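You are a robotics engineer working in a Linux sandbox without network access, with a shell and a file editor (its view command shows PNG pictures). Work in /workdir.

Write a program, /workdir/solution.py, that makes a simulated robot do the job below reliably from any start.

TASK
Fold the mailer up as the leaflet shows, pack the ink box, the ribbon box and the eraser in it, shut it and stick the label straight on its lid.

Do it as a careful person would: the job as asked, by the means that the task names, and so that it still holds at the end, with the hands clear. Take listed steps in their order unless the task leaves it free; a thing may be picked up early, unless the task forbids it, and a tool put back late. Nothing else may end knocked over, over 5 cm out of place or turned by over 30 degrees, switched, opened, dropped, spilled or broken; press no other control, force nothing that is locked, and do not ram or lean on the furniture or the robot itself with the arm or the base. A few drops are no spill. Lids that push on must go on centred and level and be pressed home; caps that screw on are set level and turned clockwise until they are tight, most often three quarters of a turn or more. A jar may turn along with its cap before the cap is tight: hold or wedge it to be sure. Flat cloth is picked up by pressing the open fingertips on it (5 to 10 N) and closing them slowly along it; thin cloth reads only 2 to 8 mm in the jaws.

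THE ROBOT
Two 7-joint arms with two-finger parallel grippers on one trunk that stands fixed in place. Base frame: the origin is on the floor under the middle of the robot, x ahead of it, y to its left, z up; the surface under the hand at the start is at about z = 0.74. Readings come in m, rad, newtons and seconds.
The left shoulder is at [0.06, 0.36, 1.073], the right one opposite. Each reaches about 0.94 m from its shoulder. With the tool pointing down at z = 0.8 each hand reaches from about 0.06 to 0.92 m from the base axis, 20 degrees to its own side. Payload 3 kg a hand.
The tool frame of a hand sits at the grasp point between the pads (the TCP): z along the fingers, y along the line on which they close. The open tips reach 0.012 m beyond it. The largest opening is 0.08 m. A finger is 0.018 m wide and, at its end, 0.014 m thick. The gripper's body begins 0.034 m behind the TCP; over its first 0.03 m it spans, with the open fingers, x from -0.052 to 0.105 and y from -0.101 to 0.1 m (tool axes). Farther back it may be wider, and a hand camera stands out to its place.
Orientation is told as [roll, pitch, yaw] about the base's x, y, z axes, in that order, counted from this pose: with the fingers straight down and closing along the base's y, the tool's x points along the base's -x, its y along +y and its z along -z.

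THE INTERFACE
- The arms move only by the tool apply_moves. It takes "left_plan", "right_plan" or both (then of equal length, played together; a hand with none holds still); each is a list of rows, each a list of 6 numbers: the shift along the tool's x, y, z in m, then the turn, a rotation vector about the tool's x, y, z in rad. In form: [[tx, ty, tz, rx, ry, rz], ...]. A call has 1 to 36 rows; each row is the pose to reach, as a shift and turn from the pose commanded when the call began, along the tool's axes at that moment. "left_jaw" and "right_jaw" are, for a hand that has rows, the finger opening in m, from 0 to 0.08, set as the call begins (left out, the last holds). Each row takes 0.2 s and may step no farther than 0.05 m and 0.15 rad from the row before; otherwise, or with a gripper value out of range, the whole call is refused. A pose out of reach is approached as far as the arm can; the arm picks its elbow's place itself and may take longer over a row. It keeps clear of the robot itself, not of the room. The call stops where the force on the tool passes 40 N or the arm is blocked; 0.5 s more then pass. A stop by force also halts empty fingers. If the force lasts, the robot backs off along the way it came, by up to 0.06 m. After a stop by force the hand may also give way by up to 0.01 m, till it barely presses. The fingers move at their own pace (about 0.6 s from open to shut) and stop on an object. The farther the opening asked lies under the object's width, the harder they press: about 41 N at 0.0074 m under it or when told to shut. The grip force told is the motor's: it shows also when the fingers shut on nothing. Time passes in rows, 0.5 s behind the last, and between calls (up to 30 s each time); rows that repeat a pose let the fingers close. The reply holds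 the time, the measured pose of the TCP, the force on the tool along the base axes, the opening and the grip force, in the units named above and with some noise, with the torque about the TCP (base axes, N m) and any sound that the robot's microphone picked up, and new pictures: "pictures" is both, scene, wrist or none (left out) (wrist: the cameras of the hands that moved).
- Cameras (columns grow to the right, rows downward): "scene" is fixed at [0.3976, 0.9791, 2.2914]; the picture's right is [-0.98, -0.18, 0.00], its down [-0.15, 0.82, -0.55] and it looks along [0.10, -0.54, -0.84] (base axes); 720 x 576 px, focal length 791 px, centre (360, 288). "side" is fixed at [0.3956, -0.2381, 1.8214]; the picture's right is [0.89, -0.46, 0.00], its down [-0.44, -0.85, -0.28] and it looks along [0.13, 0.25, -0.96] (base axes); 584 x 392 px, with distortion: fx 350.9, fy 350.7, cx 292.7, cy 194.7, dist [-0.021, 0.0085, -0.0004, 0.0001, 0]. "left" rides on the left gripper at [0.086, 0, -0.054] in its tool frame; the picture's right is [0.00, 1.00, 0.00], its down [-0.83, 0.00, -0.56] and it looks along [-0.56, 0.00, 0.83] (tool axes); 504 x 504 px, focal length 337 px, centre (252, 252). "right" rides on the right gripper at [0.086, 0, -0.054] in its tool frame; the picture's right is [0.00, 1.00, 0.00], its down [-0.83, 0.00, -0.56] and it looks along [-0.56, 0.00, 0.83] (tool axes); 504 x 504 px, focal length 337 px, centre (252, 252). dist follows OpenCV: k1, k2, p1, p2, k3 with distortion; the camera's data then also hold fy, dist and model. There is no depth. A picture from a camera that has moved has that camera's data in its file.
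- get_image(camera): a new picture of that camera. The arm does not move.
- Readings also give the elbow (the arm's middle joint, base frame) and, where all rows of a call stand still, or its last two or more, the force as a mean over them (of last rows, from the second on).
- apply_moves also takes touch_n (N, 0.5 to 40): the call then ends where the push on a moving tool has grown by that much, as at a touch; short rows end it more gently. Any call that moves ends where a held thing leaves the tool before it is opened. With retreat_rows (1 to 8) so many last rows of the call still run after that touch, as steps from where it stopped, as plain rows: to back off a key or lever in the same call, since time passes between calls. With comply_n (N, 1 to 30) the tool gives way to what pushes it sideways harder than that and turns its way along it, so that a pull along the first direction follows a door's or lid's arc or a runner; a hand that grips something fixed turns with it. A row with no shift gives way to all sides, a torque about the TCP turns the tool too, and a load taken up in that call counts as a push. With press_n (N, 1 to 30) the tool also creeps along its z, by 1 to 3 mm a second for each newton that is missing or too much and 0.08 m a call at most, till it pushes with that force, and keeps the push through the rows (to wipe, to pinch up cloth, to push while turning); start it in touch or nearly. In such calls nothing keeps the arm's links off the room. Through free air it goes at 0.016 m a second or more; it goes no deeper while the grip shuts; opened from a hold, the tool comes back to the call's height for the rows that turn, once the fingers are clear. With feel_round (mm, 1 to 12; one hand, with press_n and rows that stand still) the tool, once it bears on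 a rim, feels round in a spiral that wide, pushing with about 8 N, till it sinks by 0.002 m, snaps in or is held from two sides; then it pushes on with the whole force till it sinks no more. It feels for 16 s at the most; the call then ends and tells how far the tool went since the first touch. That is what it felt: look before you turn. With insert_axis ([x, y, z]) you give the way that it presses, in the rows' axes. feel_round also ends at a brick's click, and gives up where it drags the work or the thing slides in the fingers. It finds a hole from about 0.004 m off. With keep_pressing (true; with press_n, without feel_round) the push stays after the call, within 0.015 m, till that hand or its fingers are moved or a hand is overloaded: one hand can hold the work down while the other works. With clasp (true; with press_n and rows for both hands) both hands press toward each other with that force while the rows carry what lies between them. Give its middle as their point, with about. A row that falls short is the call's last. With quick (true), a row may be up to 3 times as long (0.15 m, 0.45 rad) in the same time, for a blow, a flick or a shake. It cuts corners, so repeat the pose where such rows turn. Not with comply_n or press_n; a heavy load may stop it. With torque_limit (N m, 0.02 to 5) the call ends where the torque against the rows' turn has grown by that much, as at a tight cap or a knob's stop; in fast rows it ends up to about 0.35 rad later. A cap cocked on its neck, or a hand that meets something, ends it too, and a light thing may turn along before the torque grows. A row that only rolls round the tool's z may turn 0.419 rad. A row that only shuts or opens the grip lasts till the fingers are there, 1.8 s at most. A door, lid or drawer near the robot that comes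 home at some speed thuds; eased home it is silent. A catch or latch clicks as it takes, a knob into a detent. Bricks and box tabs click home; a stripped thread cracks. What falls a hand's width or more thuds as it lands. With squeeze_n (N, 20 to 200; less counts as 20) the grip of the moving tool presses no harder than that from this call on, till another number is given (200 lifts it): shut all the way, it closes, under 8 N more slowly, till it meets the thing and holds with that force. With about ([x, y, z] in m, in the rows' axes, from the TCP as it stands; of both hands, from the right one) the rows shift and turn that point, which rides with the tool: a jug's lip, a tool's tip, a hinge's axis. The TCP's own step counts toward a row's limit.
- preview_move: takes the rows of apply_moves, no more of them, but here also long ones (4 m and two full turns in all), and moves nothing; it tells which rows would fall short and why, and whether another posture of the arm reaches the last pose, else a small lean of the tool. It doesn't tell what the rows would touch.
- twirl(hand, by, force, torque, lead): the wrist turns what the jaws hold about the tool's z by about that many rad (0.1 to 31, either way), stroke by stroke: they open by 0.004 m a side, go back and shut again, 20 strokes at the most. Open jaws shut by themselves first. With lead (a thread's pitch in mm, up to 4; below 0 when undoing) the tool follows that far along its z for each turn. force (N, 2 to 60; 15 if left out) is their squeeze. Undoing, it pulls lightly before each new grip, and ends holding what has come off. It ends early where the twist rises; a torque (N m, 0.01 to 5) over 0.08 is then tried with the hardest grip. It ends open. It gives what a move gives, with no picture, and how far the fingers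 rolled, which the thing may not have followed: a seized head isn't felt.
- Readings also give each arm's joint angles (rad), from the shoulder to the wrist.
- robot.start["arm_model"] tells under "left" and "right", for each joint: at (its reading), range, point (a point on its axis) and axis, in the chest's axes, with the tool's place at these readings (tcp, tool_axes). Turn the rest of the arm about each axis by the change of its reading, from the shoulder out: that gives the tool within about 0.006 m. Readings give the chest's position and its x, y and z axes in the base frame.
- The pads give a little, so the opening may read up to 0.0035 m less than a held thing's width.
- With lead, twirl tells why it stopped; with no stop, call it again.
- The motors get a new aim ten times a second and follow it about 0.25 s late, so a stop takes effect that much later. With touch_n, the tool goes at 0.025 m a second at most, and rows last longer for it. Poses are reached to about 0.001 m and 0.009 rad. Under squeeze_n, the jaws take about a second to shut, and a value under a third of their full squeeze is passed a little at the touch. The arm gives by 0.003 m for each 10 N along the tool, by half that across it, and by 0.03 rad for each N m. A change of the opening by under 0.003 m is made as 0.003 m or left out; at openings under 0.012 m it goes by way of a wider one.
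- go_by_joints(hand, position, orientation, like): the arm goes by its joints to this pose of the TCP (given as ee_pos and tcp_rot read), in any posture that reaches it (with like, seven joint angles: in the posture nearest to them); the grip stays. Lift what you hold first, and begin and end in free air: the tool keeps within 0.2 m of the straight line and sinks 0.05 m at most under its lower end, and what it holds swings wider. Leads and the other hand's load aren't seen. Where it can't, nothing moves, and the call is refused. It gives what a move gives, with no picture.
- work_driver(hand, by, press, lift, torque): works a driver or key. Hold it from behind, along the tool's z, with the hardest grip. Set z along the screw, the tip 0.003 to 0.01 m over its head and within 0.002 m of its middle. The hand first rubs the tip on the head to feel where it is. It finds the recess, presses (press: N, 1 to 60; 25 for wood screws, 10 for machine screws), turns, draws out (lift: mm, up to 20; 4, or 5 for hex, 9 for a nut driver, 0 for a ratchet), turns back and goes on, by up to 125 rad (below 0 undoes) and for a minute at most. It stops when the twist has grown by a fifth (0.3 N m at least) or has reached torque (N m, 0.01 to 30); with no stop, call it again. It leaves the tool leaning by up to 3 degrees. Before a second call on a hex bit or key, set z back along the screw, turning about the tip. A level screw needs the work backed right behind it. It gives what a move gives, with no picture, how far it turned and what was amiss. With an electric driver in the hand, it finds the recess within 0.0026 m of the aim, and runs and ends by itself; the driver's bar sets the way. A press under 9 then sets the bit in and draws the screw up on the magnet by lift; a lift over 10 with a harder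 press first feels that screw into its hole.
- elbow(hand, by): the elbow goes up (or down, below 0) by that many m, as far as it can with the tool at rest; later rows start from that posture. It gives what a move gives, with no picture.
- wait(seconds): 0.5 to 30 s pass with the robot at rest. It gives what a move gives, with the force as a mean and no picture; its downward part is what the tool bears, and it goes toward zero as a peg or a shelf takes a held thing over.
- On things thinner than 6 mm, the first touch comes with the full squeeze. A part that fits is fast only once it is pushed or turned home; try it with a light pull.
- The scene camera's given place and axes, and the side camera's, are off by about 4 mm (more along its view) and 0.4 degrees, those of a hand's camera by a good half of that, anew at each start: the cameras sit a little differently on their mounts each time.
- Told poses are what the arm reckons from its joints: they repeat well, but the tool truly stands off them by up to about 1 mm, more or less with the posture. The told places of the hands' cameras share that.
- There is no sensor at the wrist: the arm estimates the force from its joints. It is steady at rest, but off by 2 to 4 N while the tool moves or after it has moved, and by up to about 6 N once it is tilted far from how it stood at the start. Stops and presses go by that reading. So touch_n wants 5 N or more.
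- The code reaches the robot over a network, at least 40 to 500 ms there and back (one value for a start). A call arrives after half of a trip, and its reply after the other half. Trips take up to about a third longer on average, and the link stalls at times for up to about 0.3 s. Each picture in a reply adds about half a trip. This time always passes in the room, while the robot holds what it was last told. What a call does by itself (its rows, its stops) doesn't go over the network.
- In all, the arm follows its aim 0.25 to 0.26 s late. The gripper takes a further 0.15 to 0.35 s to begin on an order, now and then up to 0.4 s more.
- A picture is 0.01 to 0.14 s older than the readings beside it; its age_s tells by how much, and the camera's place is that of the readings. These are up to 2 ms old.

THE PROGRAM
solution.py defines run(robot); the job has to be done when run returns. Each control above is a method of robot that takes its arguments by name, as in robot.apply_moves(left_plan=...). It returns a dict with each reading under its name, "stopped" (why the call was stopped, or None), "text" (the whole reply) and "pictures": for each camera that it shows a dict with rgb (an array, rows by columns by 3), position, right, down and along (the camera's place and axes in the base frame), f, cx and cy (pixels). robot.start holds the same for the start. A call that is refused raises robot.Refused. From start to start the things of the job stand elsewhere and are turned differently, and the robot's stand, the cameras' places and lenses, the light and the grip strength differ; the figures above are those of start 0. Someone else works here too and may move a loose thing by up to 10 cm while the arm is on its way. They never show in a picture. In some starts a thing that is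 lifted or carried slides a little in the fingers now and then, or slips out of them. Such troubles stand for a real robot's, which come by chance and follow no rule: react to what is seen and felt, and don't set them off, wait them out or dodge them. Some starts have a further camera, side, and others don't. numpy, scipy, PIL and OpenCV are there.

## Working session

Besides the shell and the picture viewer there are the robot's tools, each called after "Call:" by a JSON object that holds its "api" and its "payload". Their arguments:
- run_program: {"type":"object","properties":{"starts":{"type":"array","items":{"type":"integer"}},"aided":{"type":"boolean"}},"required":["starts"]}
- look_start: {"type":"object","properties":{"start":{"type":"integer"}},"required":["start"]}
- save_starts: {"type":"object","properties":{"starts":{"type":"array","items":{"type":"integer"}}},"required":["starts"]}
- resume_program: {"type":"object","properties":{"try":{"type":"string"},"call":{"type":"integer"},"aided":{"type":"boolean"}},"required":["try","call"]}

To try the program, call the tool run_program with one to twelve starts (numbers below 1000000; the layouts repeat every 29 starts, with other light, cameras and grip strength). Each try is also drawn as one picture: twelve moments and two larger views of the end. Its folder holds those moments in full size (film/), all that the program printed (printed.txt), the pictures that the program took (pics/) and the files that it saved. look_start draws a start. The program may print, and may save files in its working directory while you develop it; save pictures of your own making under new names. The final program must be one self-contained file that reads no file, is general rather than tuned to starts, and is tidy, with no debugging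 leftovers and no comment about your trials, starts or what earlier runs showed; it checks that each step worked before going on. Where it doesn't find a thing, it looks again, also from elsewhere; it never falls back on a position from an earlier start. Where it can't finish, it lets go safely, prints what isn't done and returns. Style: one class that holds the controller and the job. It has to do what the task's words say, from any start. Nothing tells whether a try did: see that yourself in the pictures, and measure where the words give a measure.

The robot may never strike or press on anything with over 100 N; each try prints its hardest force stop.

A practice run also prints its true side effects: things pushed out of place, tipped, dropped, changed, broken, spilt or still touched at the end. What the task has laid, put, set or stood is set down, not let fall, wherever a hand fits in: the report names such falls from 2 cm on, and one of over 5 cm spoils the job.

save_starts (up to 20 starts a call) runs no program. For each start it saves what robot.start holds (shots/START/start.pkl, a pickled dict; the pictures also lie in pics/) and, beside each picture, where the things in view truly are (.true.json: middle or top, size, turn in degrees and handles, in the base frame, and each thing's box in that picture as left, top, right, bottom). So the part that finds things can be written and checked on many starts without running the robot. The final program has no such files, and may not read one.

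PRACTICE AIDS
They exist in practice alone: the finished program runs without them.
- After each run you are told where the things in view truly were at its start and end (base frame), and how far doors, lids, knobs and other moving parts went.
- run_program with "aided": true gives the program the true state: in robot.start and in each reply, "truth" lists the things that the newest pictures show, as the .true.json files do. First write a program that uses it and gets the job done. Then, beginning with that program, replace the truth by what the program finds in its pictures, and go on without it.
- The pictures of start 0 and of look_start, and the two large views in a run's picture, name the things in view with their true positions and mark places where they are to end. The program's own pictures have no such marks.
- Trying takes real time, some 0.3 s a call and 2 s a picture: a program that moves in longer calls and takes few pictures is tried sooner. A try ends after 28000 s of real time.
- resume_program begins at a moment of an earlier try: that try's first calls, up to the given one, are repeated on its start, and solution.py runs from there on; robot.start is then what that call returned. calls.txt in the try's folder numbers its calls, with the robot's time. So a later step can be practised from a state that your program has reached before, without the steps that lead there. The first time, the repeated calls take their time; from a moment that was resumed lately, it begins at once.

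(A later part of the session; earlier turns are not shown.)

```bash
cd /workdir; cat src/f_finish.py src/g_job.py
```

```text
    # ---------------------------------------------------------------- packing and shutting

    def carry(self, name, way_in):
        """Takes a held item, low over the table where that is free, to the hand's side of the mailer and along the way in."""
        here, sign = self.aim[name], SIGN[name]
        x, y, z = apply(np.linalg.inv(self.base), here[:3, 3])
        beside = self.base @ pose([250 * sign, 0, z], hand(-90))
        path = [here, pose(apply(self.base, (sign * max(sign * x, 250), y, z)), here[:3, :3]), pose(beside[:3, 3], here[:3, :3])]
        way = np.linspace([step[:3, 3] for step in path[:-1]], [step[:3, 3] for step in path[1:]], 12)
        path.append(pose(beside[:3, 3], hand(-sign * (self.twist(name, here) + self.twist(name, beside)) / 2)))
        height = 26 if self.lookup(self.room, way[2:]).min() > 60 else 85
        self.move({name: [raised(step, height) for step in (*path, beside)]}, step=30, rest=0)
        self.go(name, *way_in, step=40, rest=2)

    def locate(self, item):
        """Looks into the tray for the item; where it isn't there, looks for it all over the table."""
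        name = self.packer(item)
        self.withdraw(PARTNER[name])
        self.travel(name, self.base @ self.viewpoint((0, 10, 0), hand(-90, -20), 310), height=210, jaw=80)
        views = self.look([name])
        self.fit(views, ['lid'])
        for shift in (0, 90, -90, None):
            found = self.find_item(views, item)
            if found is not None:
                self.items[item] = found
                self.mark('%s at %s %.0f' % (item, (np.linalg.inv(self.base) @ found)[:2, 3].round(), heading(np.linalg.inv(self.base) @ found)))
                return
            if shift is not None:
                views = self.overview(shift)
        raise RuntimeError(f'the {item} was not found')

    def in_tray(self, item):
        return (abs(self.local(self.items[item])[:2, 3]) < (85, 50)).all()

    def seated(self, item):
        """Whether the item was set down in its place, clear of where the wings and the tuck flap will go."""
        place = self.local(self.items[item])
        return (self.fallen != item and abs(wrap(heading(place) - 90, 180)) < 15
                and (abs(place[:2, 3] - (SLOTS[item][0], 3)) < (12, 9)).all())

    def regrip(self, name, item):
        """Takes an item in the tray by its upper edges. One that lies against a side wall is first pried off it: the jaws
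        open with one finger on its top while the other one pushes the wall away."""
        x, y = self.local(self.items[item])[:2, 3]
        if abs(x) > 36 and item != 'eraser':
            side = np.sign(x)
            self.approach(name, pose([side * min(abs(x), 54), np.clip(y, -15, 20), 34], hand(-90, 0, -6 * side)), height=210, jaw=0)
            self.feel(name, (0, 0, -1), 5, first=8, stiffness=2.5, limit=22)
            self.nudge(name, (-18 * side, 0, 2), jaw=42, step=3, rest=4)
            self.lift(name, 60)
            self.locate(item)
        place = self.local(self.items[item])
        turn = hand(np.clip(wrap(heading(place) + 90, 180), -12, 12) - 90, 0, -np.clip(place[0, 3] / 4, -12, 12))
        target = pose([place[0, 3], np.clip(place[1, 3], -15, 20), 15], turn)
        self.approach(name, target @ pose([0, 0, -70]), height=210, jaw=ITEMS[item][1] + 9)
        self.go(name, target @ pose([0, 0, -28]), step=15, rest=0)
        self.go(name, target, step=4, touch_n=7)
        self.move({name: [self.aim[name]]}, jaw=0, rest=5)
        return np.linalg.inv(place) @ target if self.holds(name, ITEMS[item][1]) else None

    def packer(self, item):
        return 'left' if self.items[item][1, 3] > self.base[1, 3] else 'right'

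    def pack(self, item):
        """Lays the item on the tray's floor: the boxes at its ends, the eraser between them."""
        self.lead('right')
        name, inside, self.fallen = self.packer(item), self.in_tray(item), None
        x, roll, height = SLOTS[item]
        self.withdraw(PARTNER[name])
        grip = self.regrip(name, item) if inside else self.pick(name, item)
        if grip is None:
            raise RuntimeError(f'the {item} was not caught')

        def over(across, rise):
            return pose([across, 3, height + rise], hand(-90, 0, roll), (np.linalg.inv(grip)[0, 3], 0, 0))

        side, clear = SIGN[name], 80 - height + abs(roll) / 4
        if inside:
            self.go(name, raised(self.local(self.aim[name]), 22), over(0.7 * x, 28), step=8)
        else:
            self.carry(name, [over(190 * side, 28), over(150 * side, clear), over(0.7 * x, clear), over(0.7 * x, clear - 1),
                              over(0.7 * x, 30)])
        if not self.holds(name, ITEMS[item][1]):
            self.fallen = item
            raise RuntimeError(f'the {item} has slipped out')
        self.go(name, over(0.8 * x, 12), over(x, 4), over(x, 0), step=4, touch_n=7)
        self.let_go(name, 8)

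    @staticmethod
    def on_lid(x, inside, along, turn, at=(0, 0, 0)):
        """A pose by the upright lid: `inside` in front of it and `along` above its hinge."""
        return pose([x, 52 - inside, 58.3 + along], turn, at)

    def pinch_wing(self, side, behind):
        """Sweeps a wing forward from `behind` the upright lid and pinches it flat against the lid."""
        self.lead(side)

        def back(x, inside):
            return self.on_lid(x, inside, 52, hand(25, 60), (-9, 36, 0))

        def astride(x, inside, azimuth, along):
            return self.on_lid(x, inside, along, hand(azimuth, 60), (-9, 0, 0))

        self.approach(side, pose([200, 80, 230], hand(0, 30)), height=230, jaw=44)
        self.go(side, raised(back(118, -behind), 100), back(110, -behind))
        self.go(side, back(108, -3), step=15, rest=0)
        self.go(side, *[back(*polar(np.interp(angle, [0, 60], [28, 37]), angle, 1.5) + (82, 0)) for angle in range(10, 81, 10)],
                step=10, rest=0)
        self.go(side, self.on_lid(74, 23, 54, hand(25, 60), (-9, 22, 0)), step=5)
        self.go(side, astride(66, 11, 12, 60), jaw=26, step=5, rest=2)
        self.go(side, astride(58, 11, 0, 68), step=5)
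        self.go(side, astride(58, 1, 0, 68), jaw=0, rest=4)
        if not 3.2 < 1000 * self.reading[side + '_opening'] < 9:
            raise RuntimeError(f'the {side} wing was not caught')

    def release_wing(self, side):
        self.lead(side)
        self.nudge(side, (0, 0, 3), jaw=30, rest=4)
        self.go(side, *[self.on_lid(x, 1, along, hand(0, 60), (-9, 0, 0)) for x, along in ((70, 68), (125, 100), (150, 140))], step=15)

    def fold_tuck(self):
        """Sweeps the tuck flap forward, only a little past square: its spring is what will keep the lid shut."""
        def finger(angle):
            return self.on_lid(5, *polar(40, angle, 1.5)[::-1] + (0, 99.7), hand(0), (0, 34, 0))

        def beside(x):
            return self.on_lid(x, -15, 139, hand(0), (0, 34, 0))

        self.go('right', pose([170, -40, 200], hand(0)), pose([170, 110, 200], hand(0)), beside(75), beside(5), jaw=40)
        self.go('right', *map(finger, range(0, 91, 5)), rest=0)
        self.go('right', self.on_lid(5, 12, 92, hand(0)), self.on_lid(5, 12, 88, hand(0)), step=3, rest=2)
        self.go('right', self.on_lid(5, 18, 125, hand(0)), self.on_lid(5, 18, 165, hand(0)))

    def hold_rim(self):
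        """The right hand presses the tray down by its side wall, clear of the lid's way."""
        self.lead('right')
        self.approach('right', pose([90, -5, 68], hand(0, 40), (-4, 0, 0)), height=220, jaw=56)
        self.hold_down('right', 19)

    def fold_lid_flaps(self):
        """Creases both wings and the tuck flap. The right hand holds the tray until the left one holds the lid; while
        there is room for its palm in front of the lid, that is the lid's stop."""
        def over_front(y, z):
            return pose([66, y, z], hand(0, 8))

        self.lead('right')
        self.withdraw('left')
        if max(self.angle['tuck'], self.angle['right wing']) < 15:
            self.approach('right', over_front(-51.5, 110), height=200, jaw=50)
            self.pinch_front('right', over_front(-51.5, 28), 4)
            leave = [over_front(-51.5, 28), over_front(-62, 80)]
        else:
            self.hold_rim()
            leave = [pose([0, 0, rise]) @ self.local(self.measured('right')) for rise in (1, 20)]
        self.pinch_wing('left', 65)
        self.lead('right')
        self.go('right', leave[0], jaw=30, rest=4)
        self.go('right', leave[1], pose([130, -70, 110], hand(0, 8)))
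        self.nudge('left', (0, 0, -3), step=1)
        self.fold_tuck()
        self.pinch_wing('right', 15)
        self.release_wing('right')
        self.release_wing('left')
        self.angle['lid'] = -8

    def shut(self):
        """The left jaws straddle lid and tuck flap: the rear finger brings the lid forward, the front one bends the flap
        in behind the front wall and, once it is seen to stay there, the rear one presses the lid home."""
        gap, hinge = 70, np.array([50, 58.3])

        def on_top(lid, along, roll):
            return pose([0, *hinge + polar(along, 90 + lid, 1.5)], rot('x', roll) @ hand(180, 8), (0, gap / 2, 0))

        def on_flap(lid, tuck, clear):
            roll = lid + np.degrees(np.arcsin((29 * sin(tuck) - 1.5 * cos(tuck) + 1.5 + clear) / gap)) - 90
            point = hinge + polar(99.7, 90 + lid) + polar(29, 90 + lid + tuck, 1.5)
            return pose([0, *point], rot('x', roll) @ hand(180, 8), (0, -gap / 2, 0))

        first = [on_top(lid, np.interp(lid, [0, 52], [87, 82]), np.interp(lid, [25, 52], [-25, -17]))
                 for lid in np.linspace(min(self.angle['lid'], 45) - 7, 52, 10)]
        self.hold_rim()
        self.approach('left', raised(first[0], 60), height=220, jaw=gap)
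        self.go('left', *first, step=12)
        self.go('left', *[on_flap(*step) for step in ((52, 57, 0), (53, 70, 1), (55, 85, 1), (56, 100, 1), (56, 112, 0), (58, 117, 0))],
                step=3)
        for step in ((62, 117, -1), (67, 112, -1), (72, 106, -1), (72, 88, 1)):
            self.go('left', on_flap(*step), step=2, rest=2)
        self.go('left', on_top(50, 40, 0), on_top(45, 60, -3), step=6)
        self.angle.update({'left wing': 95, 'right wing': 95})
        views = self.look()
        inside = {'lid': 72, 'tuck': 103}
        states = [inside] + [{'lid': lid, 'tuck': tuck} for lid in (35, 45, 55, 65) for tuck in (45, 60)]
        self.mark('tuck %s' % [int(self.overlap(views, self.base, state)) for state in states])
        if max(states, key=lambda state: self.overlap(views, self.base, state)) is not inside:
            raise RuntimeError('the tuck flap did not stay behind the front wall')
        self.go('left', on_top(62, 72, -3), *[on_top(lid, 72, -3) for lid in (70, 80, 88, 95)], step=2.5, rest=2)
        self.lift('right', 60)
        self.lift('left', 60)
        self.angle.update({'left wing': 90, 'right wing': 90, 'tuck': 90})

    # ---------------------------------------------------------------- the job

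    def ensure(self, step, check, tries=4):
        """Does a step, and does it again until the check finds that it has worked."""
        for _ in range(tries):
            self.attempt(step)
            worked = self.attempt(check)
            if worked or worked is None and check():
                return
        raise RuntimeError('the step did not work')

    def attempt(self, action):
        """What the action returns, or None after trouble."""
        try:
            return action()
        except RuntimeError as trouble:
            return self.recover(trouble)

    def prepare(self):
        self.make_room()
        if not (self.attempt(self.calibrate) or self.calibrate()):
            raise RuntimeError('the blank does not look as it should')

    def raise_walls(self):
        flaps = ['lid', 'tuck']
        self.ensure(self.fold_front, lambda: self.inspect({'front': 68}) < 20)
        self.ensure(self.fold_back, lambda: self.inspect({'back': 60}, ['front', *flaps]) < 15)
        self.ensure(self.crease_front, lambda: self.inspect({'front': 86}, ['back', *flaps, 'left front ear', 'right front ear']) < 7)

    def turn_ears_in(self):
        for side in HANDS:
            ears = {f'{side} front ear': 75, f'{side} back ear': 75}
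            self.ensure(lambda: self.fold_ears(side), lambda: self.inspect(ears, ['front', 'back', 'lid', 'tuck']) < 14)

    def roll_sides(self):
        for side in ('right', 'left'):
            self.ensure(lambda: self.fold_side(side), lambda: self.side_latched(side))

    def pack_items(self):
        for item in ITEMS:
            for _ in range(5):
                self.attempt(lambda: self.pack(item))
                self.locate(item)
                if self.seated(item):
                    break
            if not self.in_tray(item):
                raise RuntimeError(f'the {item} could not be packed')
        self.inspect({}, ['lid', 'tuck'])

    def shut_lid(self):
        self.ensure(self.fold_lid_flaps, lambda: self.inspect({'left wing': 95, 'right wing': 95, 'tuck': 54}, ['lid']) < 12)
        self.ensure(self.shut, lambda: self.inspect({'lid': 90}) < 10)

    def stick_label(self):
        self.ensure(self.peel_label, self.label_held)
        self.lay_label()
        self.ensure(self.rub_label, self.labelled, tries=2)

    def work(self):
        """Does the whole job, or as much of it as can be done."""
        steps = [self.prepare, self.raise_walls, self.turn_ears_in, self.roll_sides, self.pack_items, self.shut_lid,
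                 self.stick_label]
        try:
            while steps:
                steps[0]()
                steps.pop(0)
            for name in HANDS:
                self.withdraw(name)
        except (RuntimeError, self.robot.Refused) as trouble:
            self.recover(trouble)
        print('not done: ' + ', '.join(step.__name__.replace('_', ' ') for step in steps) if steps else 'done')


def run(robot):
    MailerJob(robot).work()
```

```bash
cd /workdir; cat src/a_head.py src/b_motion.py; cat dev/stub.py
```

```text
"""Folds the mailer, packs it, shuts it and labels it.

Lengths are in mm and angles in degrees. A hand's pose is a 4x4 matrix with the tool's axes
and its origin between the fingertips. The mailer's frame has its origin under the middle of
the base panel, y toward the lid and z up.
"""
import re

import cv2
import numpy as np
from scipy.optimize import least_squares
from scipy.spatial.transform import Rotation

TABLE = 740.0
TIP = 12.0
PIXEL = 0.5
HANDS = ('left', 'right')
SIGN = {'left': -1, 'right': 1}
PARTNER = {'left': 'right', 'right': 'left'}
SHOULDER = {name: np.array([60, -360 * sign, 1073]) for name, sign in SIGN.items()}
WRIST = 219
DOWN = np.diag([1.0, -1.0, -1.0])
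CAMERA = np.array([86.0, 0.0, -54.0 - TIP])
CAMERA_AXIS = np.array([-0.56, 0.0, 0.83])

CARD = 3.0
# name: parent, direction away from the hinge, the hinge's place in that direction, outline when flat
MIDDLE_PANELS = {
    'base': (None, None, None, [(93.3, -51.5), (93.3, 51.5)]),
    'front': ('base', (0, -1), 51.5, [(90, -107.5), (90, -51.5)]),
    'back': ('base', (0, 1), 51.5, [(90, 51.5), (90, 108.3)]),
    'lid': ('back', (0, 1), 108.3, [(82, 108.3), (82, 208)]),
    'tuck': ('lid', (0, 1), 208, [(76.5, 208), (76.5, 236), (74.5, 244.5), (70, 250.5), (62, 255.5), (54, 257)]),
}
EAR = [(90, 54), (132.5, 54), (136, 58), (136, 89), (113, 103.5), (90, 105)]
SIDE_PANELS = {
    'front ear': ('front', 90, [(x, -y) for x, y in EAR]),
    'back ear': ('back', 90, EAR),
    'wing': ('lid', 82, [(82, 110), (90, 111.5), (99, 116), (108, 123.5), (120, 138), (128.5, 152), (128.5, 183), (82, 199)]),
    'outer': ('base', 93.3, [(93.3, -52.5), (150.4, -52.5), (150.4, 52.5), (93.3, 52.5)]),
    'ridge': ('outer', 150.4, [(150.4, -48.5), (157.1, -48.5), (157.1, 48.5), (150.4, 48.5)]),
    'inner': ('ridge', 157.1, [(157.1, -48.3), (210, -45.7), (210, 45.7), (157.1, 48.3)]),
}
PANELS = {name: (parent, out, hinge, np.array(half + [(-x, y) for x, y in half[::-1]]))
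          for name, (parent, out, hinge, half) in MIDDLE_PANELS.items()}
PANELS.update({f'{side} {name}': (parent if parent in MIDDLE_PANELS else f'{side} {parent}', (sign, 0), hinge,
                                  np.array(outline) * [sign, 1])
               for side, sign in SIGN.items() for name, (parent, hinge, outline) in SIDE_PANELS.items()})
HINGES = list(PANELS)[1:]
ITEMS = {'ink box': (72, 44, 18), 'ribbon box': (76, 40, 17), 'eraser': (66, 30, 17)}
# item: its place along the tray, and the roll and height of the fingertips that lay it there
SLOTS = {'ink box': (-40, 12, 15), 'ribbon box': (42, -12, 15), 'eraser': (2, 0, 21)}
FEEDER = 59
AIR = (560, -300, TABLE + 230)

CELL = 5
GRID = np.stack(np.meshgrid(np.arange(100, 1050, CELL), np.arange(-700, 750, CELL), [TABLE], indexing='ij'), -1)[:, :, 0]
# What the hands sweep while they fold, in the mailer's frame: near the table, and lower than an item.
WORK_ZONE = [(90, -135), (305, -50), (305, 20), (250, 200), (125, 305), (25, 315)]
LOW_ZONE = [(90, -140), (280, -50), (280, 20), (150, 200), (40, 290)]
HAND_OUTLINE = np.array([(x, y, -44) for x in (-26, 0, 26) for y in np.linspace(-102, 102, 9)]
                        + [(x, y, -55) for x in (-53, 65, 106) for y in (-19, 19)])


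def cos(degrees):
    return np.cos(np.radians(degrees))


def sin(degrees):
    return np.sin(np.radians(degrees))


def spin(vector):
    """The turn given by a rotation vector in rad."""
    return cv2.Rodrigues(np.asarray(vector, float))[0]


def rot(axis, degrees):
    """The turn about the axis 'x', 'y' or 'z'."""
    return spin(np.radians(degrees) * np.eye(3)['xyz'.index(axis)])


def pose(point, turn=np.eye(3), at=(0, 0, 0)):
    """The pose with this turn whose own point `at` lies at `point`."""
    matrix = np.eye(4)
    matrix[:3, :3] = turn
    matrix[:3, 3] = np.asarray(point, float) - turn @ np.asarray(at, float)
    return matrix


def hand(azimuth, lean=0, roll=0):
    """Fingers down, camera toward `azimuth`; the body leans that way and rolls to its left."""
    return rot('z', azimuth) @ rot('y', lean) @ rot('x', -roll) @ DOWN


def flat(x, y, yaw):
    """A frame on the table."""
    return pose([x, y, TABLE], rot('z', yaw))


def polar(radius, degrees, across=0):
    """The point at `radius` along a ray and `across` behind it (clockwise)."""
    return np.array([radius * cos(degrees) + across * sin(degrees), radius * sin(degrees) - across * cos(degrees)])


def raised(target, height):
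    return pose([0, 0, height]) @ target


def heading(matrix):
    return np.degrees(np.arctan2(matrix[1, 0], matrix[0, 0]))


def corners(*spans):
    return np.stack(np.meshgrid(*spans), -1).reshape(-1, len(spans))


def apply(matrix, points):
    return np.asarray(points, float) @ matrix[:3, :3].T + matrix[:3, 3]


def climb(score, place, steps):
    """The frame in the plane of `place` with the best score nearby, by ever smaller shifts and turns."""
    for step in steps:
        moves = [pose([x, y, 0], rot('z', yaw)) for x, y, yaw in step * np.r_[np.eye(3), -np.eye(3)]]
        for _ in range(15):
            best = max([place] + [place @ move for move in moves], key=score)
            if best is place:
                break
            place = best
    return place


def wrap(degrees, period=360):
    return (degrees + period / 2) % period - period / 2


class MailerJob:
    """The controller of both arms and the job that they do."""

    def __init__(self, robot):
        self.robot = robot
        self.reading = robot.start
        self.aim = {name: self.measured(name) for name in HANDS}
        self.jaw = {}
        self.mount = {name: np.eye(4) for name in HANDS}
        self.grey = {}
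        self.brown = {name: np.array([0.23, -0.015]) for name in HANDS}
        self.base = None
        self.main, self.other = 'right', 'left'
        self.items = {}
        self.fallen = self.label = self.grip = self.edge = self.room = self.footing = None
        self.label_grips = [(0, 0), (0, -25), (180, 0), (180, -35), (180, -50), (0, -45)]
        self.angle = dict.fromkeys(HINGES, 0.0)

    # ---------------------------------------------------------------- moving

    def measured(self, name):
        turn = Rotation.from_euler('xyz', self.reading[name + '_tcp_rot']).as_matrix() @ hand(180)
        return pose(1000 * np.array(self.reading[name + '_ee_pos']), turn, (0, 0, -TIP))

    def rows(self, name, poses):
        """The poses as rows of apply_moves."""
        shift = pose([0, 0, -TIP])
        start = np.linalg.inv(self.aim[name] @ shift)
        steps = [start @ target @ shift for target in poses]
        return [[*(step[:3, 3] / 1000).tolist(), *Rotation.from_matrix(step[:3, :3]).as_rotvec().tolist()]
                for step in steps]

    def subdivide(self, paths, step, turn):
        """Paths of equal length whose rows are at most `step` mm and `turn` degrees apart."""
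        legs = max(len(path) for path in paths.values())
        paths = {name: [self.aim[name], *path, *[path[-1]] * (legs - len(path))] for name, path in paths.items()}
        result = {name: [] for name in paths}
        for leg in range(legs):
            ends = {name: (path[leg], path[leg + 1]) for name, path in paths.items()}
            turns = {name: Rotation.from_matrix(a[:3, :3].T @ b[:3, :3]) for name, (a, b) in ends.items()}
            count = max(max(np.linalg.norm(b[:3, 3] - a[:3, 3]) / step, np.degrees(turns[name].magnitude()) / turn)
                        for name, (a, b) in ends.items())
            count = int(np.ceil(count - 1e-6))
            for name, (a, b) in ends.items():
                for part in np.arange(1, count + 1) / count:
                    result[name].append(pose(a[:3, 3] + part * (b[:3, 3] - a[:3, 3]),
                                             a[:3, :3] @ (turns[name] ** part).as_matrix()))
        return result

    def move(self, paths, step=30, turn=7, rest=1, jaw=None, patient=True, **options):
        """Takes the hands through their poses. Returns whether a touch that was asked for ended it.
        Card that slips under a finger gives a jolt that stops both arms; after one such stop they go on."""
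        paths = {name: path + [paths[name][-1]] * (rest + (not path)) for name, path in self.subdivide(paths, step, turn).items()}
        orders = {}
        for name in paths:
            if jaw not in (None, self.jaw.get(name)):
                self.jaw[name], orders[name + '_jaw'] = jaw, jaw / 1000
        while any(paths.values()):
            plans = {name: self.rows(name, path[:22]) for name, path in paths.items()}
            count = len(next(iter(plans.values())))
            self.reading = self.robot.apply_moves(**{name + '_plan': rows for name, rows in plans.items()},
                                                  **orders, **options)
            stop = self.reading['stopped']
            if not stop and 'out of reach' not in self.reading['text']:
                orders = {}
                self.aim.update({name: path[count - 1] for name, path in paths.items()})
                paths = {name: path[count:] for name, path in paths.items()}
                continue
            before, self.aim = self.aim, {name: self.measured(name) for name in HANDS}
            if orders:
                self.jaw.update(dict.fromkeys(paths))
            if not stop:
                raise RuntimeError('a pose is out of reach')
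            if 'as was asked' in stop:
                return True
            if 'left the tool' not in stop:
                if not patient or max(np.linalg.norm(self.reading[name + '_wrist_force']) for name in HANDS) > 25:
                    raise RuntimeError(stop)
                patient = False
            for name in before.keys() - paths.keys():
                if np.linalg.norm((before[name] - self.aim[name])[:3, 3]) > 2:
                    self.move({name: [before[name]]}, step=3, patient=False)
            row = re.search(r'row (\d+)', stop)
            count = max(int(row.group(1)) - 2, 0) if row else count - 1
            return self.move({name: path[count:] for name, path in paths.items()}, step, turn, 4, jaw, patient, **options)
        return False

    def settle(self, targets, **options):
        """Moves through free air and takes up what the hands stand off their aim."""
        self.move({name: [target] for name, target in targets.items()}, step=20, rest=2, **options)
        self.aim.update({name: self.measured(name) for name in targets})

    @staticmethod
    def twist(name, target):
        """The hand's heading, counted outward from straight ahead, in the range that its wrist can turn through."""
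        side = np.cross(target[:3, 1], [0, 0, -1])
        return wrap(-SIGN[name] * np.degrees(np.arctan2(side[1], side[0])) - 125) + 125

    @staticmethod
    def roomy(name, target):
        """The pose, shifted ahead as far as it takes to keep the wrist off the shoulder."""
        while True:
            offset = apply(target, (0, 0, -WRIST)) - SHOULDER[name]
            along = offset @ target[:3, 2]
            if np.hypot(along, np.sqrt(offset @ offset - along ** 2) - 88) > 185:
                return target
            target = pose([3, 0, 0]) @ target

    def travel(self, name, target, height=110, jaw=None):
        """Goes up, out to its own side, along while it turns the way round that the wrist allows, in and down."""
        start, sign, via = self.aim[name], SIGN[name], []
        twists = self.twist(name, start), self.twist(name, target)
        if np.linalg.norm((target - start)[:2, 3]) > 25 or np.ptp(twists) > 20:
            first, last = (raised(end, max(TABLE + height - end[2, 3], 0)) for end in (start, target))
            out, back = (pose([0, -sign * max(sign * (end - self.aim[PARTNER[name]])[1, 3] + 280, 0), 0]) @ end
                         for end in (first, last))
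            halfway = [pose((out + back)[:3, 3] / 2, hand(-sign * np.mean(twists)))] * int(np.ptp(twists) > 140)
            way = [self.roomy(name, step) for step in self.subdivide({name: [first, out, *halfway, back]}, 40, 8)[name]]
            try:
                self.move({name: way}, step=48, turn=8.1, rest=0, jaw=jaw)
            except RuntimeError as trouble:
                if 'out of reach' not in str(trouble) or self.aim[name][2, 3] < TABLE + 115:
                    raise
                self.straighten(name, self.roomy(name, raised(back, max(TABLE + 240 - back[2, 3], 0))))
            if back[2, 2] < -cos(32):
                self.straighten(name)
            via = [last]
        self.move({name: [*via, target]}, rest=2, jaw=jaw)
        self.aim[name] = self.measured(name)

    def withdraw(self, name):
        side = -SIGN[name]
        self.travel(name, pose([480, side * (380 + max(side * self.base[1, 3], 0)), 1040], hand(180)), height=200)

    def straighten(self, name, goal=None):
        """Brings the elbow up and a little outward, away from the other arm; the hand ends at `goal`, or where it is."""
        target, joints = self.aim[name] if goal is None else goal, np.array(self.reading[name + '_joint angles'])
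        x, y = (apply(target, (0, 0, -WRIST)) - SHOULDER[name])[:2]
        bearing = SIGN[name] * np.arctan2(y, x)
        like = np.array([bearing - 0.2, joints[1], 0.2, joints[3], 0, max(joints[5], 0.5),
                         np.radians(self.twist(name, target) - 180) + bearing])
        if goal is None and abs(joints[2] - like[2]) < 0.25 and abs(joints[4]) < 2:
            return
        angles = Rotation.from_matrix(target[:3, :3] @ hand(180).T).as_euler('xyz')
        try:
            self.reading = self.robot.go_by_joints(hand=name, position=(apply(target, (0, 0, -TIP)) / 1000).tolist(),
                                                   orientation=angles.tolist(), like=like.tolist())
        except self.robot.Refused:
            return
        self.aim[name] = self.measured(name)

    def recover(self, trouble):
        """Sets down what is carried, lets go and lifts both hands after a step has failed."""
        print('trouble:', trouble)
        self.aim = {name: self.measured(name) for name in HANDS}
        for name in HANDS:
            try:
                if self.reading[name + '_opening'] > 0.02 and self.jaw.get(name) == 0:
                    self.move({name: [raised(self.aim[name], TABLE + 5 - self.aim[name][2, 3])]}, step=5, touch_n=6)
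                if self.aim[name][2, 3] < TABLE + 150:
                    self.let_go(name, 20)
            except RuntimeError as further:
                print('trouble:', further)

    def viewpoint(self, target, turn, distance):
        """The pose from which the hand's camera looks at `target`."""
        return pose(target, turn, CAMERA + distance * CAMERA_AXIS)



# ======================= dev stub
import os, pickle, time, sys, traceback
SH={'mailer front wall':'front','mailer back wall':'back','mailer lid':'lid','mailer tuck flap':'tuck'}
for s_ in HANDS:
    for a_,b_ in(('front ear','front ear'),('back ear','back ear'),('outer wall','outer'),('wall top','ridge'),('inner wall','inner'),('lid wing','wing')): SH[f'mailer {s_} {a_}']=f'{s_} {b_}'
def ab(n): return n if ' ' not in n else n[0].upper()+''.join(w[0] for w in n.split()[1:])
class Spy:
    def __init__(s,r):
        s.r=r; s.start=r.start; s.Refused=r.Refused; s.n=0; s.T={}; s.now={}; s.job=None; s.f=open('log.txt','w'); s.up(r.start)
    def up(s,r):
        if 'truth' in r:
            s.now={t['name']:t for t in r['truth']}; s.moved=''
            for n in('mailer','label feeder',*ITEMS):
                if n in s.now and n in s.T:
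                    d=1e3*(np.array(s.now[n]['centre'])-s.T[n]['centre'])
                    if np.linalg.norm(d)>(3 if n=='label feeder' else 14): s.moved+=f" MOVED {n} {d.round()} {wrap(s.now[n]['yaw']-s.T[n]['yaw']):.0f}"
            s.T.update(s.now)
    def line(s,r,names=HANDS):
        j=s.job; o=''
        if 'left_ee_pos' not in r: return o
        B=np.eye(4) if j.base is None else np.linalg.inv(j.base)
        for h in names:
            R=Rotation.from_euler('xyz',r[h+'_tcp_rot']).as_matrix()@hand(180); p=apply(B,1e3*np.array(r[h+'_ee_pos'])+R[:,2]*TIP); F=B[:3,:3]@r.get(h+'_mean force',r[h+'_wrist_force'])
            o+=f" {h[0].upper()}({p[0]:.1f},{p[1]:.1f},{p[2]:.1f}) F({F[0]:.0f},{F[1]:.0f},{F[2]:.0f}) o{r[h+'_opening']*1e3:.1f}{'g%.0f'%r[h+'_grasp_force'] if s.both else ''} q{r[h+'_joint angles'][2]:.1f},{r[h+'_joint angles'][4]:.1f},{r[h+'_joint angles'][5]:.1f}"
        m=s.now.get('mailer')
        if m and j.base is not None:
            p=apply(B,1e3*np.array(m['centre'])); o+=f" M({p[0]:.0f},{p[1]:.0f},{p[2]:.0f} y{wrap(m['yaw']-heading(j.base)):.0f} t{m['tilt']})"
        t=s.now.get('label')
        if t and s.lab and j.label is not None:
            F=np.linalg.inv(j.label) if np.linalg.norm(1e3*np.array(t['centre'])-j.label[:3,3])<100 else B; p=apply(F,1e3*np.array(t['centre'])); o+=f" LAB({p[0]:.0f},{p[1]:.0f},{p[2]:.0f} y{wrap(t['yaw']+heading(F)):.0f} t{t['tilt']})"
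        o+=' '+' '.join(f"{ab(SH[n])}={t['now']:.0f}" for n,t in sorted(s.now.items(),key=lambda x:SH.get(x[0],'')) if n in SH and abs(t['now'])>.7)
        o+=getattr(s,'moved','')
        if r.get('stopped'): o+=' STOP '+r['stopped'][:110]
        for l in r['text'].split('\n'):
            if any(w in l for w in('heard','short','leant','out of reach')): o+=' | '+l[:160]
        return o
    check=told=lab=both=False
    def margin(s,a):
        hs=[h for h in HANDS if h+'_plan' in a]; j=s.job
        if len(hs)!=1: return ''
        h=hs[0]; rows=np.array(a[h+'_plan']); A=j.aim[h]; d=apply(j.aim[PARTNER[h]],(0,0,-100))-apply(A,rows[-1,:3]*1000+(0,0,-100)); d[2]=0
        if np.linalg.norm(d)>420 or abs(rows[:,:3]).max()<.008: return ''
        d=A[:3,:3].T@d/np.linalg.norm(d); o=''
        for m in(24,12):
            t=s.r.preview_move(**{h+'_plan':(rows+[*d*m/1000,0,0,0]).tolist()})['text']; s.n+=1
            if 'short by' not in t: break
            o=f' MARGIN<{m} '+re.search(r'row \d+: [^;]*',t).group(0)[:50]+f'/{len(rows)}'
        return o
    def __getattr__(s,k):
        fn=getattr(s.r,k)
        def call(**a):
            mg=s.margin(a) if k=='apply_moves' and s.check else ''
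            r=fn(**a); s.n+=1; s.up(r); names=[h for h in HANDS if h+'_plan' in a or a.get('hand')==h]
            if k=='go_by_joints' and not s.told: s.told=True; s.f.write(r['text'][:300].replace('\n',' / ')+' ... '+r['text'][-200:].replace('\n',' / ')+'\n')
            fr=[f.name for f in traceback.extract_stack() if f.filename==__file__ or f.filename.endswith('solution.py')]
            fr=[f for f in fr if f not in('run','call','move','go','wrapped','<module>','ensure','<lambda>','work')]
            if s.both: names=HANDS
            s.f.write(f"[{s.n}] {r.get('clock',0):.0f}s {'.'.join(fr[-2:])}{s.line(r,names)}{mg}\n"); s.f.flush(); return r
        return call
def dev(robot,stages,resume=None,check=False):
    spy=Spy(robot); spy.check=check; j=MailerJob(spy); spy.job=j
    if resume:
        import glob
        S=pickle.load(open(glob.glob('/workdir/runs/%s/state_%d.pkl'%resume)[0],'rb')); j.__dict__.update({k:v for k,v in S.items() if v is not None}); spy.n=resume[1]
    mf=open('marks.txt','w')
    sv=j.overview
    def overview(*a):
        V=sv(*a); pickle.dump(([{k:v for k,v in w.items() if k in('hand','told','f','cx','cy')} for w in V],spy.T),open('views_%d.pkl'%spy.n,'wb')); return V
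    dv=j.develop
    def develop(name,pic):
        pickle.dump((name,pic,{k:v for k,v in j.reading.items() if k!='pictures'},{k:v for k,v in j.__dict__.items() if k in('base','angle','mount','grey','brown','items')},spy.now),open('look_%03d_%s.pkl'%(spy.n,name),'wb')); return dv(name,pic)
    j.develop=develop
    def mark(tag):
        pickle.dump({k:v for k,v in j.__dict__.items() if k not in('robot','reading') and not callable(v)},open('state_%d.pkl'%spy.n,'wb'))
        print(f'[{spy.n}] {j.reading["clock"]:.0f}s',tag,spy.line(j.reading,()),flush=True,file=mf)
    fl=j.find_label
    def find_label(): spy.lab=True; fl()
    j.find_label=find_label
    en=j.ensure
    def ensure(*a,**k): en(*a,**k); mark('ok')
    j.ensure=ensure
    j.mark=mark; j.spy=lambda: spy
    for st in stages:
        try: (st(j) if callable(st) else eval('j.'+st))
        except RuntimeError as e: print('FAILED',st,e); mark('fail'); break
        mark(st if isinstance(st,str) else st.__name__)
```

```bash
cd /workdir; cat src/d_table.py
```

```text
    # ---------------------------------------------------------------- the table

    @staticmethod
    def cells(points):
        """The map's column and row at these points."""
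        return (np.asarray(points)[..., 1::-1] - GRID[0, 0, 1::-1]) / CELL

    def lookup(self, chart, points):
        column, row = np.moveaxis(np.round(self.cells(points)).astype(int), -1, 0)
        return chart[row.clip(0, chart.shape[0] - 1), column.clip(0, chart.shape[1] - 1)]

    @staticmethod
    def distances(mask):
        """The distance of each cell from the mask, negative inside it."""
        mask = np.uint8(mask)
        return CELL * (cv2.distanceTransform(1 - mask, cv2.DIST_L2, 5) - cv2.distanceTransform(mask, cv2.DIST_L2, 5))

    def footprint(self, places):
        """The cells that the flat blank covers in any of these frames."""
        mask = np.zeros(GRID.shape[:2], np.uint8)
        for place in places:
            for name in PANELS:
                self.paint(mask, self.cells(self.panel_corners({name: place}, name, 0)))
        return mask

    def item_outline(self, item):
        length, width, _ = ITEMS[item]
        return apply(self.items[item], corners(np.linspace(-length, length, 5) / 2, np.linspace(-width, width, 3) / 2, [0]))

    def overview(self, shift=0):
        """Views of the whole table from above."""
        views = []
        for x, y, lean in ((400, 280, -28), (540, 150, -20)):
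            for name in HANDS:
                self.travel(name, pose([x, shift - y * SIGN[name], 1250], hand(180, lean), CAMERA), jaw=80)
            views += self.look()
        return views

    def find_blank(self, views):
        """Locates the flat blank anywhere on the table."""
        pixels = [self.project(view, GRID) for view in views]
        seen = sum(self.sample(view['clear'], at) for view, at in zip(views, pixels))
        card = sum(self.sample((2 * view['card'] - 1) * view['clear'], at) for view, at in zip(views, pixels))
        card = (card / np.maximum(seen, 1)).astype(np.float32)
        best, middle = -np.inf, 56
        for yaw in range(0, 360, 4):
            template = self.footprint([flat(*GRID[middle, middle, :2], yaw)])[:2 * middle + 1, :2 * middle + 1]
            score = cv2.filter2D(card, -1, template / template.sum(), borderType=cv2.BORDER_CONSTANT)
            if score.max() > best:
                best, self.base = score.max(), flat(*GRID.reshape(-1, 3)[score.argmax(), :2], yaw)
        if best < 0.5:
            return False
        for name in HANDS:
            own = [view for view in views if view['hand'] == name]
            frames = self.panel_frames(self.base, self.angle)
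            tints = np.concatenate([view['tint'][cv2.erode(self.silhouette(view, frames) & view['clear'],
                                                           np.ones((15, 15), np.uint8)) > 0] for view in own])
            if len(tints) > 500:
                self.brown[name] = np.median(tints, axis=0)
            for view in own:
                view['card'] = self.cardness(view)
        self.fit(views, windows=(12, 12, 8, 8))
        return True

    def chart(self, views):
        """Maps the table's near edge, the distance from things that must not be touched, and the distance
        from where the table is not free."""
        bare = np.zeros(GRID.shape[:2], np.uint8)
        for view in views:
            neutral = np.linalg.norm(cv2.blur(view['tint'], (5, 5)), axis=2) < 0.04
            light = view['light'] / np.median(view['light'][neutral & (view['clear'] > 0)])
            even = cv2.morphologyEx(np.log(light), cv2.MORPH_GRADIENT, np.ones((3, 3), np.uint8)) < 0.12
            mask = np.uint8(neutral & even & (light > 0.5) & (light < 1.4)) & view['clear']
            _, labels, stats, _ = cv2.connectedComponentsWithStats(cv2.erode(mask, np.ones((5, 5), np.uint8)), connectivity=4)
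            mask = np.uint8((stats[:, cv2.CC_STAT_AREA] > 2500)[labels] & (labels > 0))
            bare |= self.sample(cv2.dilate(mask, np.ones((7, 7), np.uint8)), self.project(view, GRID))
        loose = self.footprint([self.base])
        for item in self.items:
            self.paint(loose, self.cells(self.item_outline(item)))
        free = bare | cv2.dilate(loose, np.ones((7, 7), np.uint8))
        share = free[:, abs(GRID[0, :, 1]) < 450].mean(1) - 0.65
        first = np.cumsum(share[GRID[:, 0, 0] < 550][::-1])[::-1].argmax()
        self.edge = GRID[first, 0, 0]
        free[:first + 2] = 1
        blocked = cv2.morphologyEx(1 - free, cv2.MORPH_OPEN, np.ones((4, 4), np.uint8))
        _, regions = cv2.connectedComponents(1 - blocked, connectivity=4)
        blocked = regions != self.lookup(regions, self.base[:3, 3])
        blocked[GRID[..., 0] < 150] = True
        self.room = self.distances(blocked)
        self.footing = self.distances(blocked | (GRID[..., 0] < self.edge))

    def survey(self):
        """Finds the flat blank, the items and the free table; looks from elsewhere if one is missing."""
        for shift in (0, 90, -90):
            views = self.overview(shift)
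            found = {item: self.find_item(views, item) for item in ITEMS}
            if self.find_blank(views) and all(place is not None for place in found.values()):
                self.items, self.label = found, self.spot_label(views)
                return self.chart(views)
        raise RuntimeError('the blank and the three items were not all found')

    def rim(self, places):
        """Points along the flat blank's edge for each of the places (x, y, yaw)."""
        contour = max(cv2.findContours(self.footprint([flat(500, 0, 0)]), cv2.RETR_EXTERNAL, cv2.CHAIN_APPROX_NONE)[0],
                      key=len)[::3, 0]
        return self.spread(GRID[contour[:, 1], contour[:, 0], :2] - (500, 0), places)

    @staticmethod
    def spread(points, places):
        """The mailer's points (x, y) in the world for each of the places (x, y, yaw)."""
        x, y, yaw = np.moveaxis(np.asarray(places, float)[..., None], -2, 0)
        u, v = np.transpose(points)
        return np.stack([x + u * cos(yaw) - v * sin(yaw), y + u * sin(yaw) + v * cos(yaw)], -1)

    def work_place(self):
        """Where to fold: lid away from the robot, the hands' sweep clear, the front wall on the table."""
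        places = corners(np.arange(330, 600, 5), np.arange(-40, 180, 5), [-90])
        zone = np.array(WORK_ZONE + [(-x, y) for x, y in WORK_ZONE[::-1]])
        zone = np.linspace(zone, np.roll(zone, 1, 0), 12).reshape(-1, 2)
        clearance = self.lookup(self.room, self.spread(zone, places)).min(1)
        cost = (np.maximum(15 - clearance, 0) / 2) ** 2 + (np.maximum(self.edge + 140 - places[:, 0], 0) / 3) ** 2
        cost += (((places[:, :2] - (470, 20)) / (25, 40)) ** 2).sum(1)
        return places[cost.argmin()].astype(float)

    def route(self, goal):
        """Places that take the blank to the goal: slide, turn about its middle, slide."""
        middle = [(0, 45)]
        start = np.array([*self.base[:2, 3], heading(self.base)])
        ends = self.spread(middle, [start, goal])[:, 0]
        pivots = np.r_[ends, corners(np.arange(self.edge + 90, 720, 20), np.arange(-160, 280, 20))]
        short = wrap(goal[2] - start[2])
        best, lowest = None, np.inf
        for turn in (short, short - 360 * np.sign(short)):
            steps = np.linspace(0, 1, 2 + int(abs(turn) / 5))
            yaws = start[2] + turn * np.r_[np.zeros(12), steps, np.ones(12)]
            centres = np.concatenate([np.linspace(ends[0], pivots, 12, endpoint=False), [pivots] * len(steps),
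                                      np.linspace(pivots, ends[1], 13)[1:]]).swapaxes(0, 1)
            routes = np.dstack([centres - self.spread(middle, np.c_[0 * yaws, 0 * yaws, yaws])[:, 0],
                                np.broadcast_to(yaws, centres.shape[:2])])
            clearance = self.lookup(self.room, self.rim(routes)).min(2)
            cost = (np.maximum(25 - clearance, 0) ** 2).sum(1) + 2 * abs(turn)
            cost += np.linalg.norm(np.diff(centres, axis=1), axis=2).sum(1)
            if cost.min() < lowest:
                best, lowest = routes[cost.argmin()], cost.min()
        moving = np.r_[True, abs(np.diff(best, axis=0)).max(1) > 1e-6]
        return best[moving]

    def swept(self, route):
        """The distance from all that the blank and the fingers will pass over."""
        mask = self.footprint([flat(*place) for place in route])
        self.paint(mask, self.cells(self.spread(LOW_ZONE + [(-x, y) for x, y in LOW_ZONE], route[-1])))
        return self.distances(mask)

    def comfort(self, name, target):
        """How far (mm or degrees) a pose with the fingers about down is from the limits of reach and of the wrist."""
        offset = (apply(target, (0, 0, -WRIST)) - SHOULDER[name])[:2]
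        twist = self.twist(name, target) + SIGN[name] * np.degrees(np.arctan2(offset[1], offset[0]))
        return min(795 - np.linalg.norm(offset), np.linalg.norm(offset) - 262, 290 - twist, twist)

    def clearance(self, target):
        """How far the hand's outline is from things that must not be touched; the tray is one, once it stands."""
        outline = apply(target, HAND_OUTLINE)
        beyond = abs(apply(np.linalg.inv(self.base), outline)[:, :2] - (0, 35)) - (115, 90)
        return min(self.lookup(self.room, outline).min(), beyond.max(1).min() if self.angle['back'] > 45 else np.inf)

    def pins(self, route):
        """Fingertip poses in two opposite corners between ear and side flap, and how many places of the route
        they can take the blank through."""
        frames = [flat(*place) for place in route]
        options = []
        for across, along in ((1, 1), (1, -1), (-1, 1), (-1, -1)):
            choices = {}
            for name in HANDS:
                corner = SIGN[name] * np.array([across, along, 0])
                choices[name] = []
                for azimuth, lean in corners((0, 90, 180, 270), (0, 20)):
                    half = np.array([14, 9, 0] if azimuth % 180 else [9, 14, 0])
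                    pin = pose(corner * (137, 53.5, 0) + (0, 0, 1.9), rot('y', -corner[0] * lean)) @ pose(corner * half, hand(azimuth))
                    path = [frame @ pin for frame in frames]
                    margins = [min(self.clearance(target), self.comfort(name, target),
                                   -SIGN[name] * (target[1, 3] - frame[1, 3]) - 20) for target, frame in zip(path, frames)]
                    margins = np.minimum.accumulate(margins)
                    jumps = abs(np.diff([self.twist(name, target) for target in path], prepend=self.twist(name, path[0])))
                    margins[np.cumsum(jumps > 90) > 0] = -1
                    choices[name].append((margins, lean, pin, corner))
            for left in choices['left']:
                for right in choices['right']:
                    count = int((np.minimum(left[0], right[0]) > 0).sum())
                    ease = min(left[0][max(count - 1, 0)], 40) + min(right[0][max(count - 1, 0)], 40)
                    strain = sum(abs(self.twist(name, frames[count // 2] @ pin) - 150) / 200 + lean
                                 for name, (_, lean, pin, _) in zip(HANDS, (left, right)))
                    options.append((count + ease / 10 - strain, count, {'left': left[2:], 'right': right[2:]}))
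        return max((option for option in options if option[1] > 1), key=lambda option: option[0], default=(0, 0, None))[1:]

    def slide_blank(self, route):
        """Cages the blank between two shut fingertips and takes it along the route as far as the arms allow."""
        count, pins = self.pins(route)
        if not count:
            raise RuntimeError('no room to take hold of the blank')
        outside = {name: pose(corner * 9) @ pin for name, (pin, corner) in pins.items()}
        for name in HANDS:
            self.travel(name, self.base @ raised(outside[name], 90), jaw=0)
        expected = self.base
        if self.fit(self.look(), calibrate=True) < 0.5 or np.linalg.norm((self.base - expected)[:2, 3]) > 15:
            return
        self.settle({name: self.base @ raised(outside[name], 6) for name in HANDS})
        self.move({name: [self.base @ outside[name]] for name in HANDS}, step=1)
        self.move({name: [self.base @ pin] for name, (pin, _) in pins.items()}, step=4)
        frames = [flat(*place) for place in route[1:count]]
        self.move({name: [frame @ pin for frame in frames] for name, (pin, _) in pins.items()}, step=12, turn=3, rest=2)
        self.move({name: [frames[-1] @ outside[name], frames[-1] @ raised(outside[name], 10)] for name in HANDS}, step=6)

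    # ---------------------------------------------------------------- the items

    def grip_pose(self, name, item, place, lengthwise=False):
        """The roomiest way to take the item, were it in this place: its margin, the pose and the opening that it will read."""
        length, width, _ = ITEMS[item]
        others = [self.item_outline(other) for other in self.items if other != item]
        options = []
        for azimuth in (0, 180, 90, 270)[:4 if lengthwise and length < 70 else 2]:
            span = length if azimuth % 180 else width
            for shift in (0, 12)[:1 if azimuth % 180 else 2]:
                target = place @ pose([0, 0, 6], hand(azimuth), (-shift, 0, 0))
                fingers = apply(target, corners((-9, 9), np.array([-1, 1]) * (min(span + 22, 80) / 2 + 14), [0]))
                gap = min(np.linalg.norm((fingers[:, None] - other)[..., :2], axis=2).min() for other in others)
                margin = min(self.clearance(target), self.comfort(name, target), gap - 8, 20)
                options.append((margin - shift / 3 - 6 * (span == length) - abs(self.twist(name, target) - 150) / 60,
                                margin, target, span))
        return max(options, key=lambda option: option[0])[1:]

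    def drag(self, name, item):
        """Draws an item that can't be gripped where it lies to where it can, with the shut fingertips on its top."""
        place, options = self.items[item], []
        others = np.array([self.items[other][:3, 3] for other in self.items if other != item])
        for bearing, distance, azimuth in corners(range(0, 360, 30), (50, 80, 110), (90, 180, 270)):
            way = np.array([cos(bearing), sin(bearing), 0])
            turn = rot('z', bearing) @ rot('y', 20) @ hand(azimuth - bearing)
            top = pose(place[:3, 3] - 11 * way + (0, 0, ITEMS[item][2] + 4), turn)
            there = pose(distance * way)
            margin = min(self.grip_pose(name, item, there @ place)[0], self.lookup(self.footing, (there @ place)[:3, 3]) - 45,
                         *(min(self.comfort(name, end), self.lookup(self.room, apply(end, HAND_OUTLINE)).min())
                           for end in (top, there @ top)),
                         np.linalg.norm(others - place[:3, 3] - (distance + 40) * way, axis=1).min() - 90)
            options.append((margin - distance / 10 - abs(azimuth - 180) / 10, top, there))
        _, top, there = max(options, key=lambda option: option[0])
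        self.travel(name, raised(top, 12), height=210, jaw=0)
        self.lead('right')
        self.feel(name, (0, 0, -1), 7, first=11, stiffness=2.5, limit=25)
        self.move({name: [there @ self.aim[name]]}, step=6, rest=2)
        self.lift(name, 70)
        self.items[item] = there @ place

    def pick(self, name, item, lengthwise=False):
        """Takes the item from the table. Returns the hand's pose in the item's frame, or None if it wasn't caught."""
        for _ in range(4):
            if self.grip_pose(name, item, self.items[item], lengthwise)[0] < 3:
                self.drag(name, item)
            _, target, _ = self.grip_pose(name, item, self.items[item], lengthwise)
            self.travel(name, raised(target, 85), height=210 if self.angle['back'] > 45 else 110, jaw=80)
            expected, found = self.items[item], self.find_item(self.look([name]), item)
            if found is None:
                return None
            self.items[item] = found
            if np.linalg.norm((found - expected)[:2, 3]) < 20:
                break
        _, target, span = self.grip_pose(name, item, self.items[item], lengthwise)
        if abs(wrap(heading(target) - heading(self.aim[name]))) > 20:
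            self.travel(name, raised(target, 85))
        self.settle({name: raised(target, 25)}, jaw=min(span + 22, 80))
        if self.move({name: [target]}, step=5, touch_n=7):
            return None
        self.move({name: [target]}, rest=5, jaw=0)
        return np.linalg.inv(self.items[item]) @ target if self.holds(name, span) else None

    def holds(self, name, span):
        return abs(1000 * self.reading[name + '_opening'] - span) < 7

    def let_go(self, name, play=12):
        """Opens the jaws a little and lifts the hand off."""
        self.move({name: [self.aim[name]]}, rest=4, jaw=min(round(1000 * self.reading[name + '_opening']) + play, 80))
        self.move({name: [raised(self.aim[name], 70)]}, step=20)

    def park(self, item, swept):
        """Sets an item down where nothing will pass."""
        name = self.packer(item)
        self.withdraw(PARTNER[name])
        grip = self.pick(name, item, lengthwise=True)
        if grip is not None:
            here = self.aim[name]
            spots = GRID[::2, ::2].reshape(-1, 3)
            radius = np.linalg.norm(spots[:, :2] - SHOULDER[name][:2], axis=1)
            cost = np.linalg.norm(spots[:, :2] - here[:2, 3], axis=1) + 2 * np.maximum(abs(radius - 500) - 130, 0)
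            cost += 40 * np.maximum(60 - self.lookup(swept, spots), 0) + 40 * np.maximum(65 - self.lookup(self.footing, spots), 0)
            for other in self.items.keys() - {item}:
                cost += 40 * np.maximum(105 - np.linalg.norm(spots[:, :2] - self.items[other][:2, 3], axis=1), 0)
            outline = apply(here, HAND_OUTLINE) - here[:3, 3]
            cost += 20 * np.maximum(20 - self.lookup(self.room, spots[:, None] + outline).min(1), 0)
            ways = np.linspace(here[:3, 3], spots, 10)[1:, :, None]
            blocked = self.lookup(self.room, ways + outline).min((0, 2)) < 0
            best = (cost + 150 * blocked).argmin()
            there = pose([*spots[best, :2], here[2, 3]], here[:3, :3])
            lift = 90 if blocked[best] else 26
            self.move({name: [raised(here, lift), raised(there, lift), raised(there, 8)]}, step=20)
            self.move({name: [raised(there, 0.5)]}, step=3, touch_n=6)
            self.items[item] = there @ np.linalg.inv(grip)
        self.let_go(name)

    def make_room(self):
        """Clears the items away and brings the blank to the place for folding."""
        goal = None
        for _ in range(10):
            self.survey()
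            wanted = self.work_place()
            if goal is None or abs(wanted - goal).max() > 30:
                goal = wanted
            arrived = abs(self.base[:2, 3] - goal[:2]).max() < 10 and abs(wrap(heading(self.base) - goal[2])) < 3
            route = self.route(goal)
            swept = self.swept(route)
            crowding = [item for item in ITEMS if self.lookup(swept, self.item_outline(item)).min() < (0 if arrived else 12)]
            if arrived and not crowding:
                return
            for item in crowding:
                self.attempt(lambda: self.park(item, swept))
            if not crowding:
                self.attempt(lambda: self.slide_blank(route))
        raise RuntimeError('the blank could not be brought to a clear place')
```

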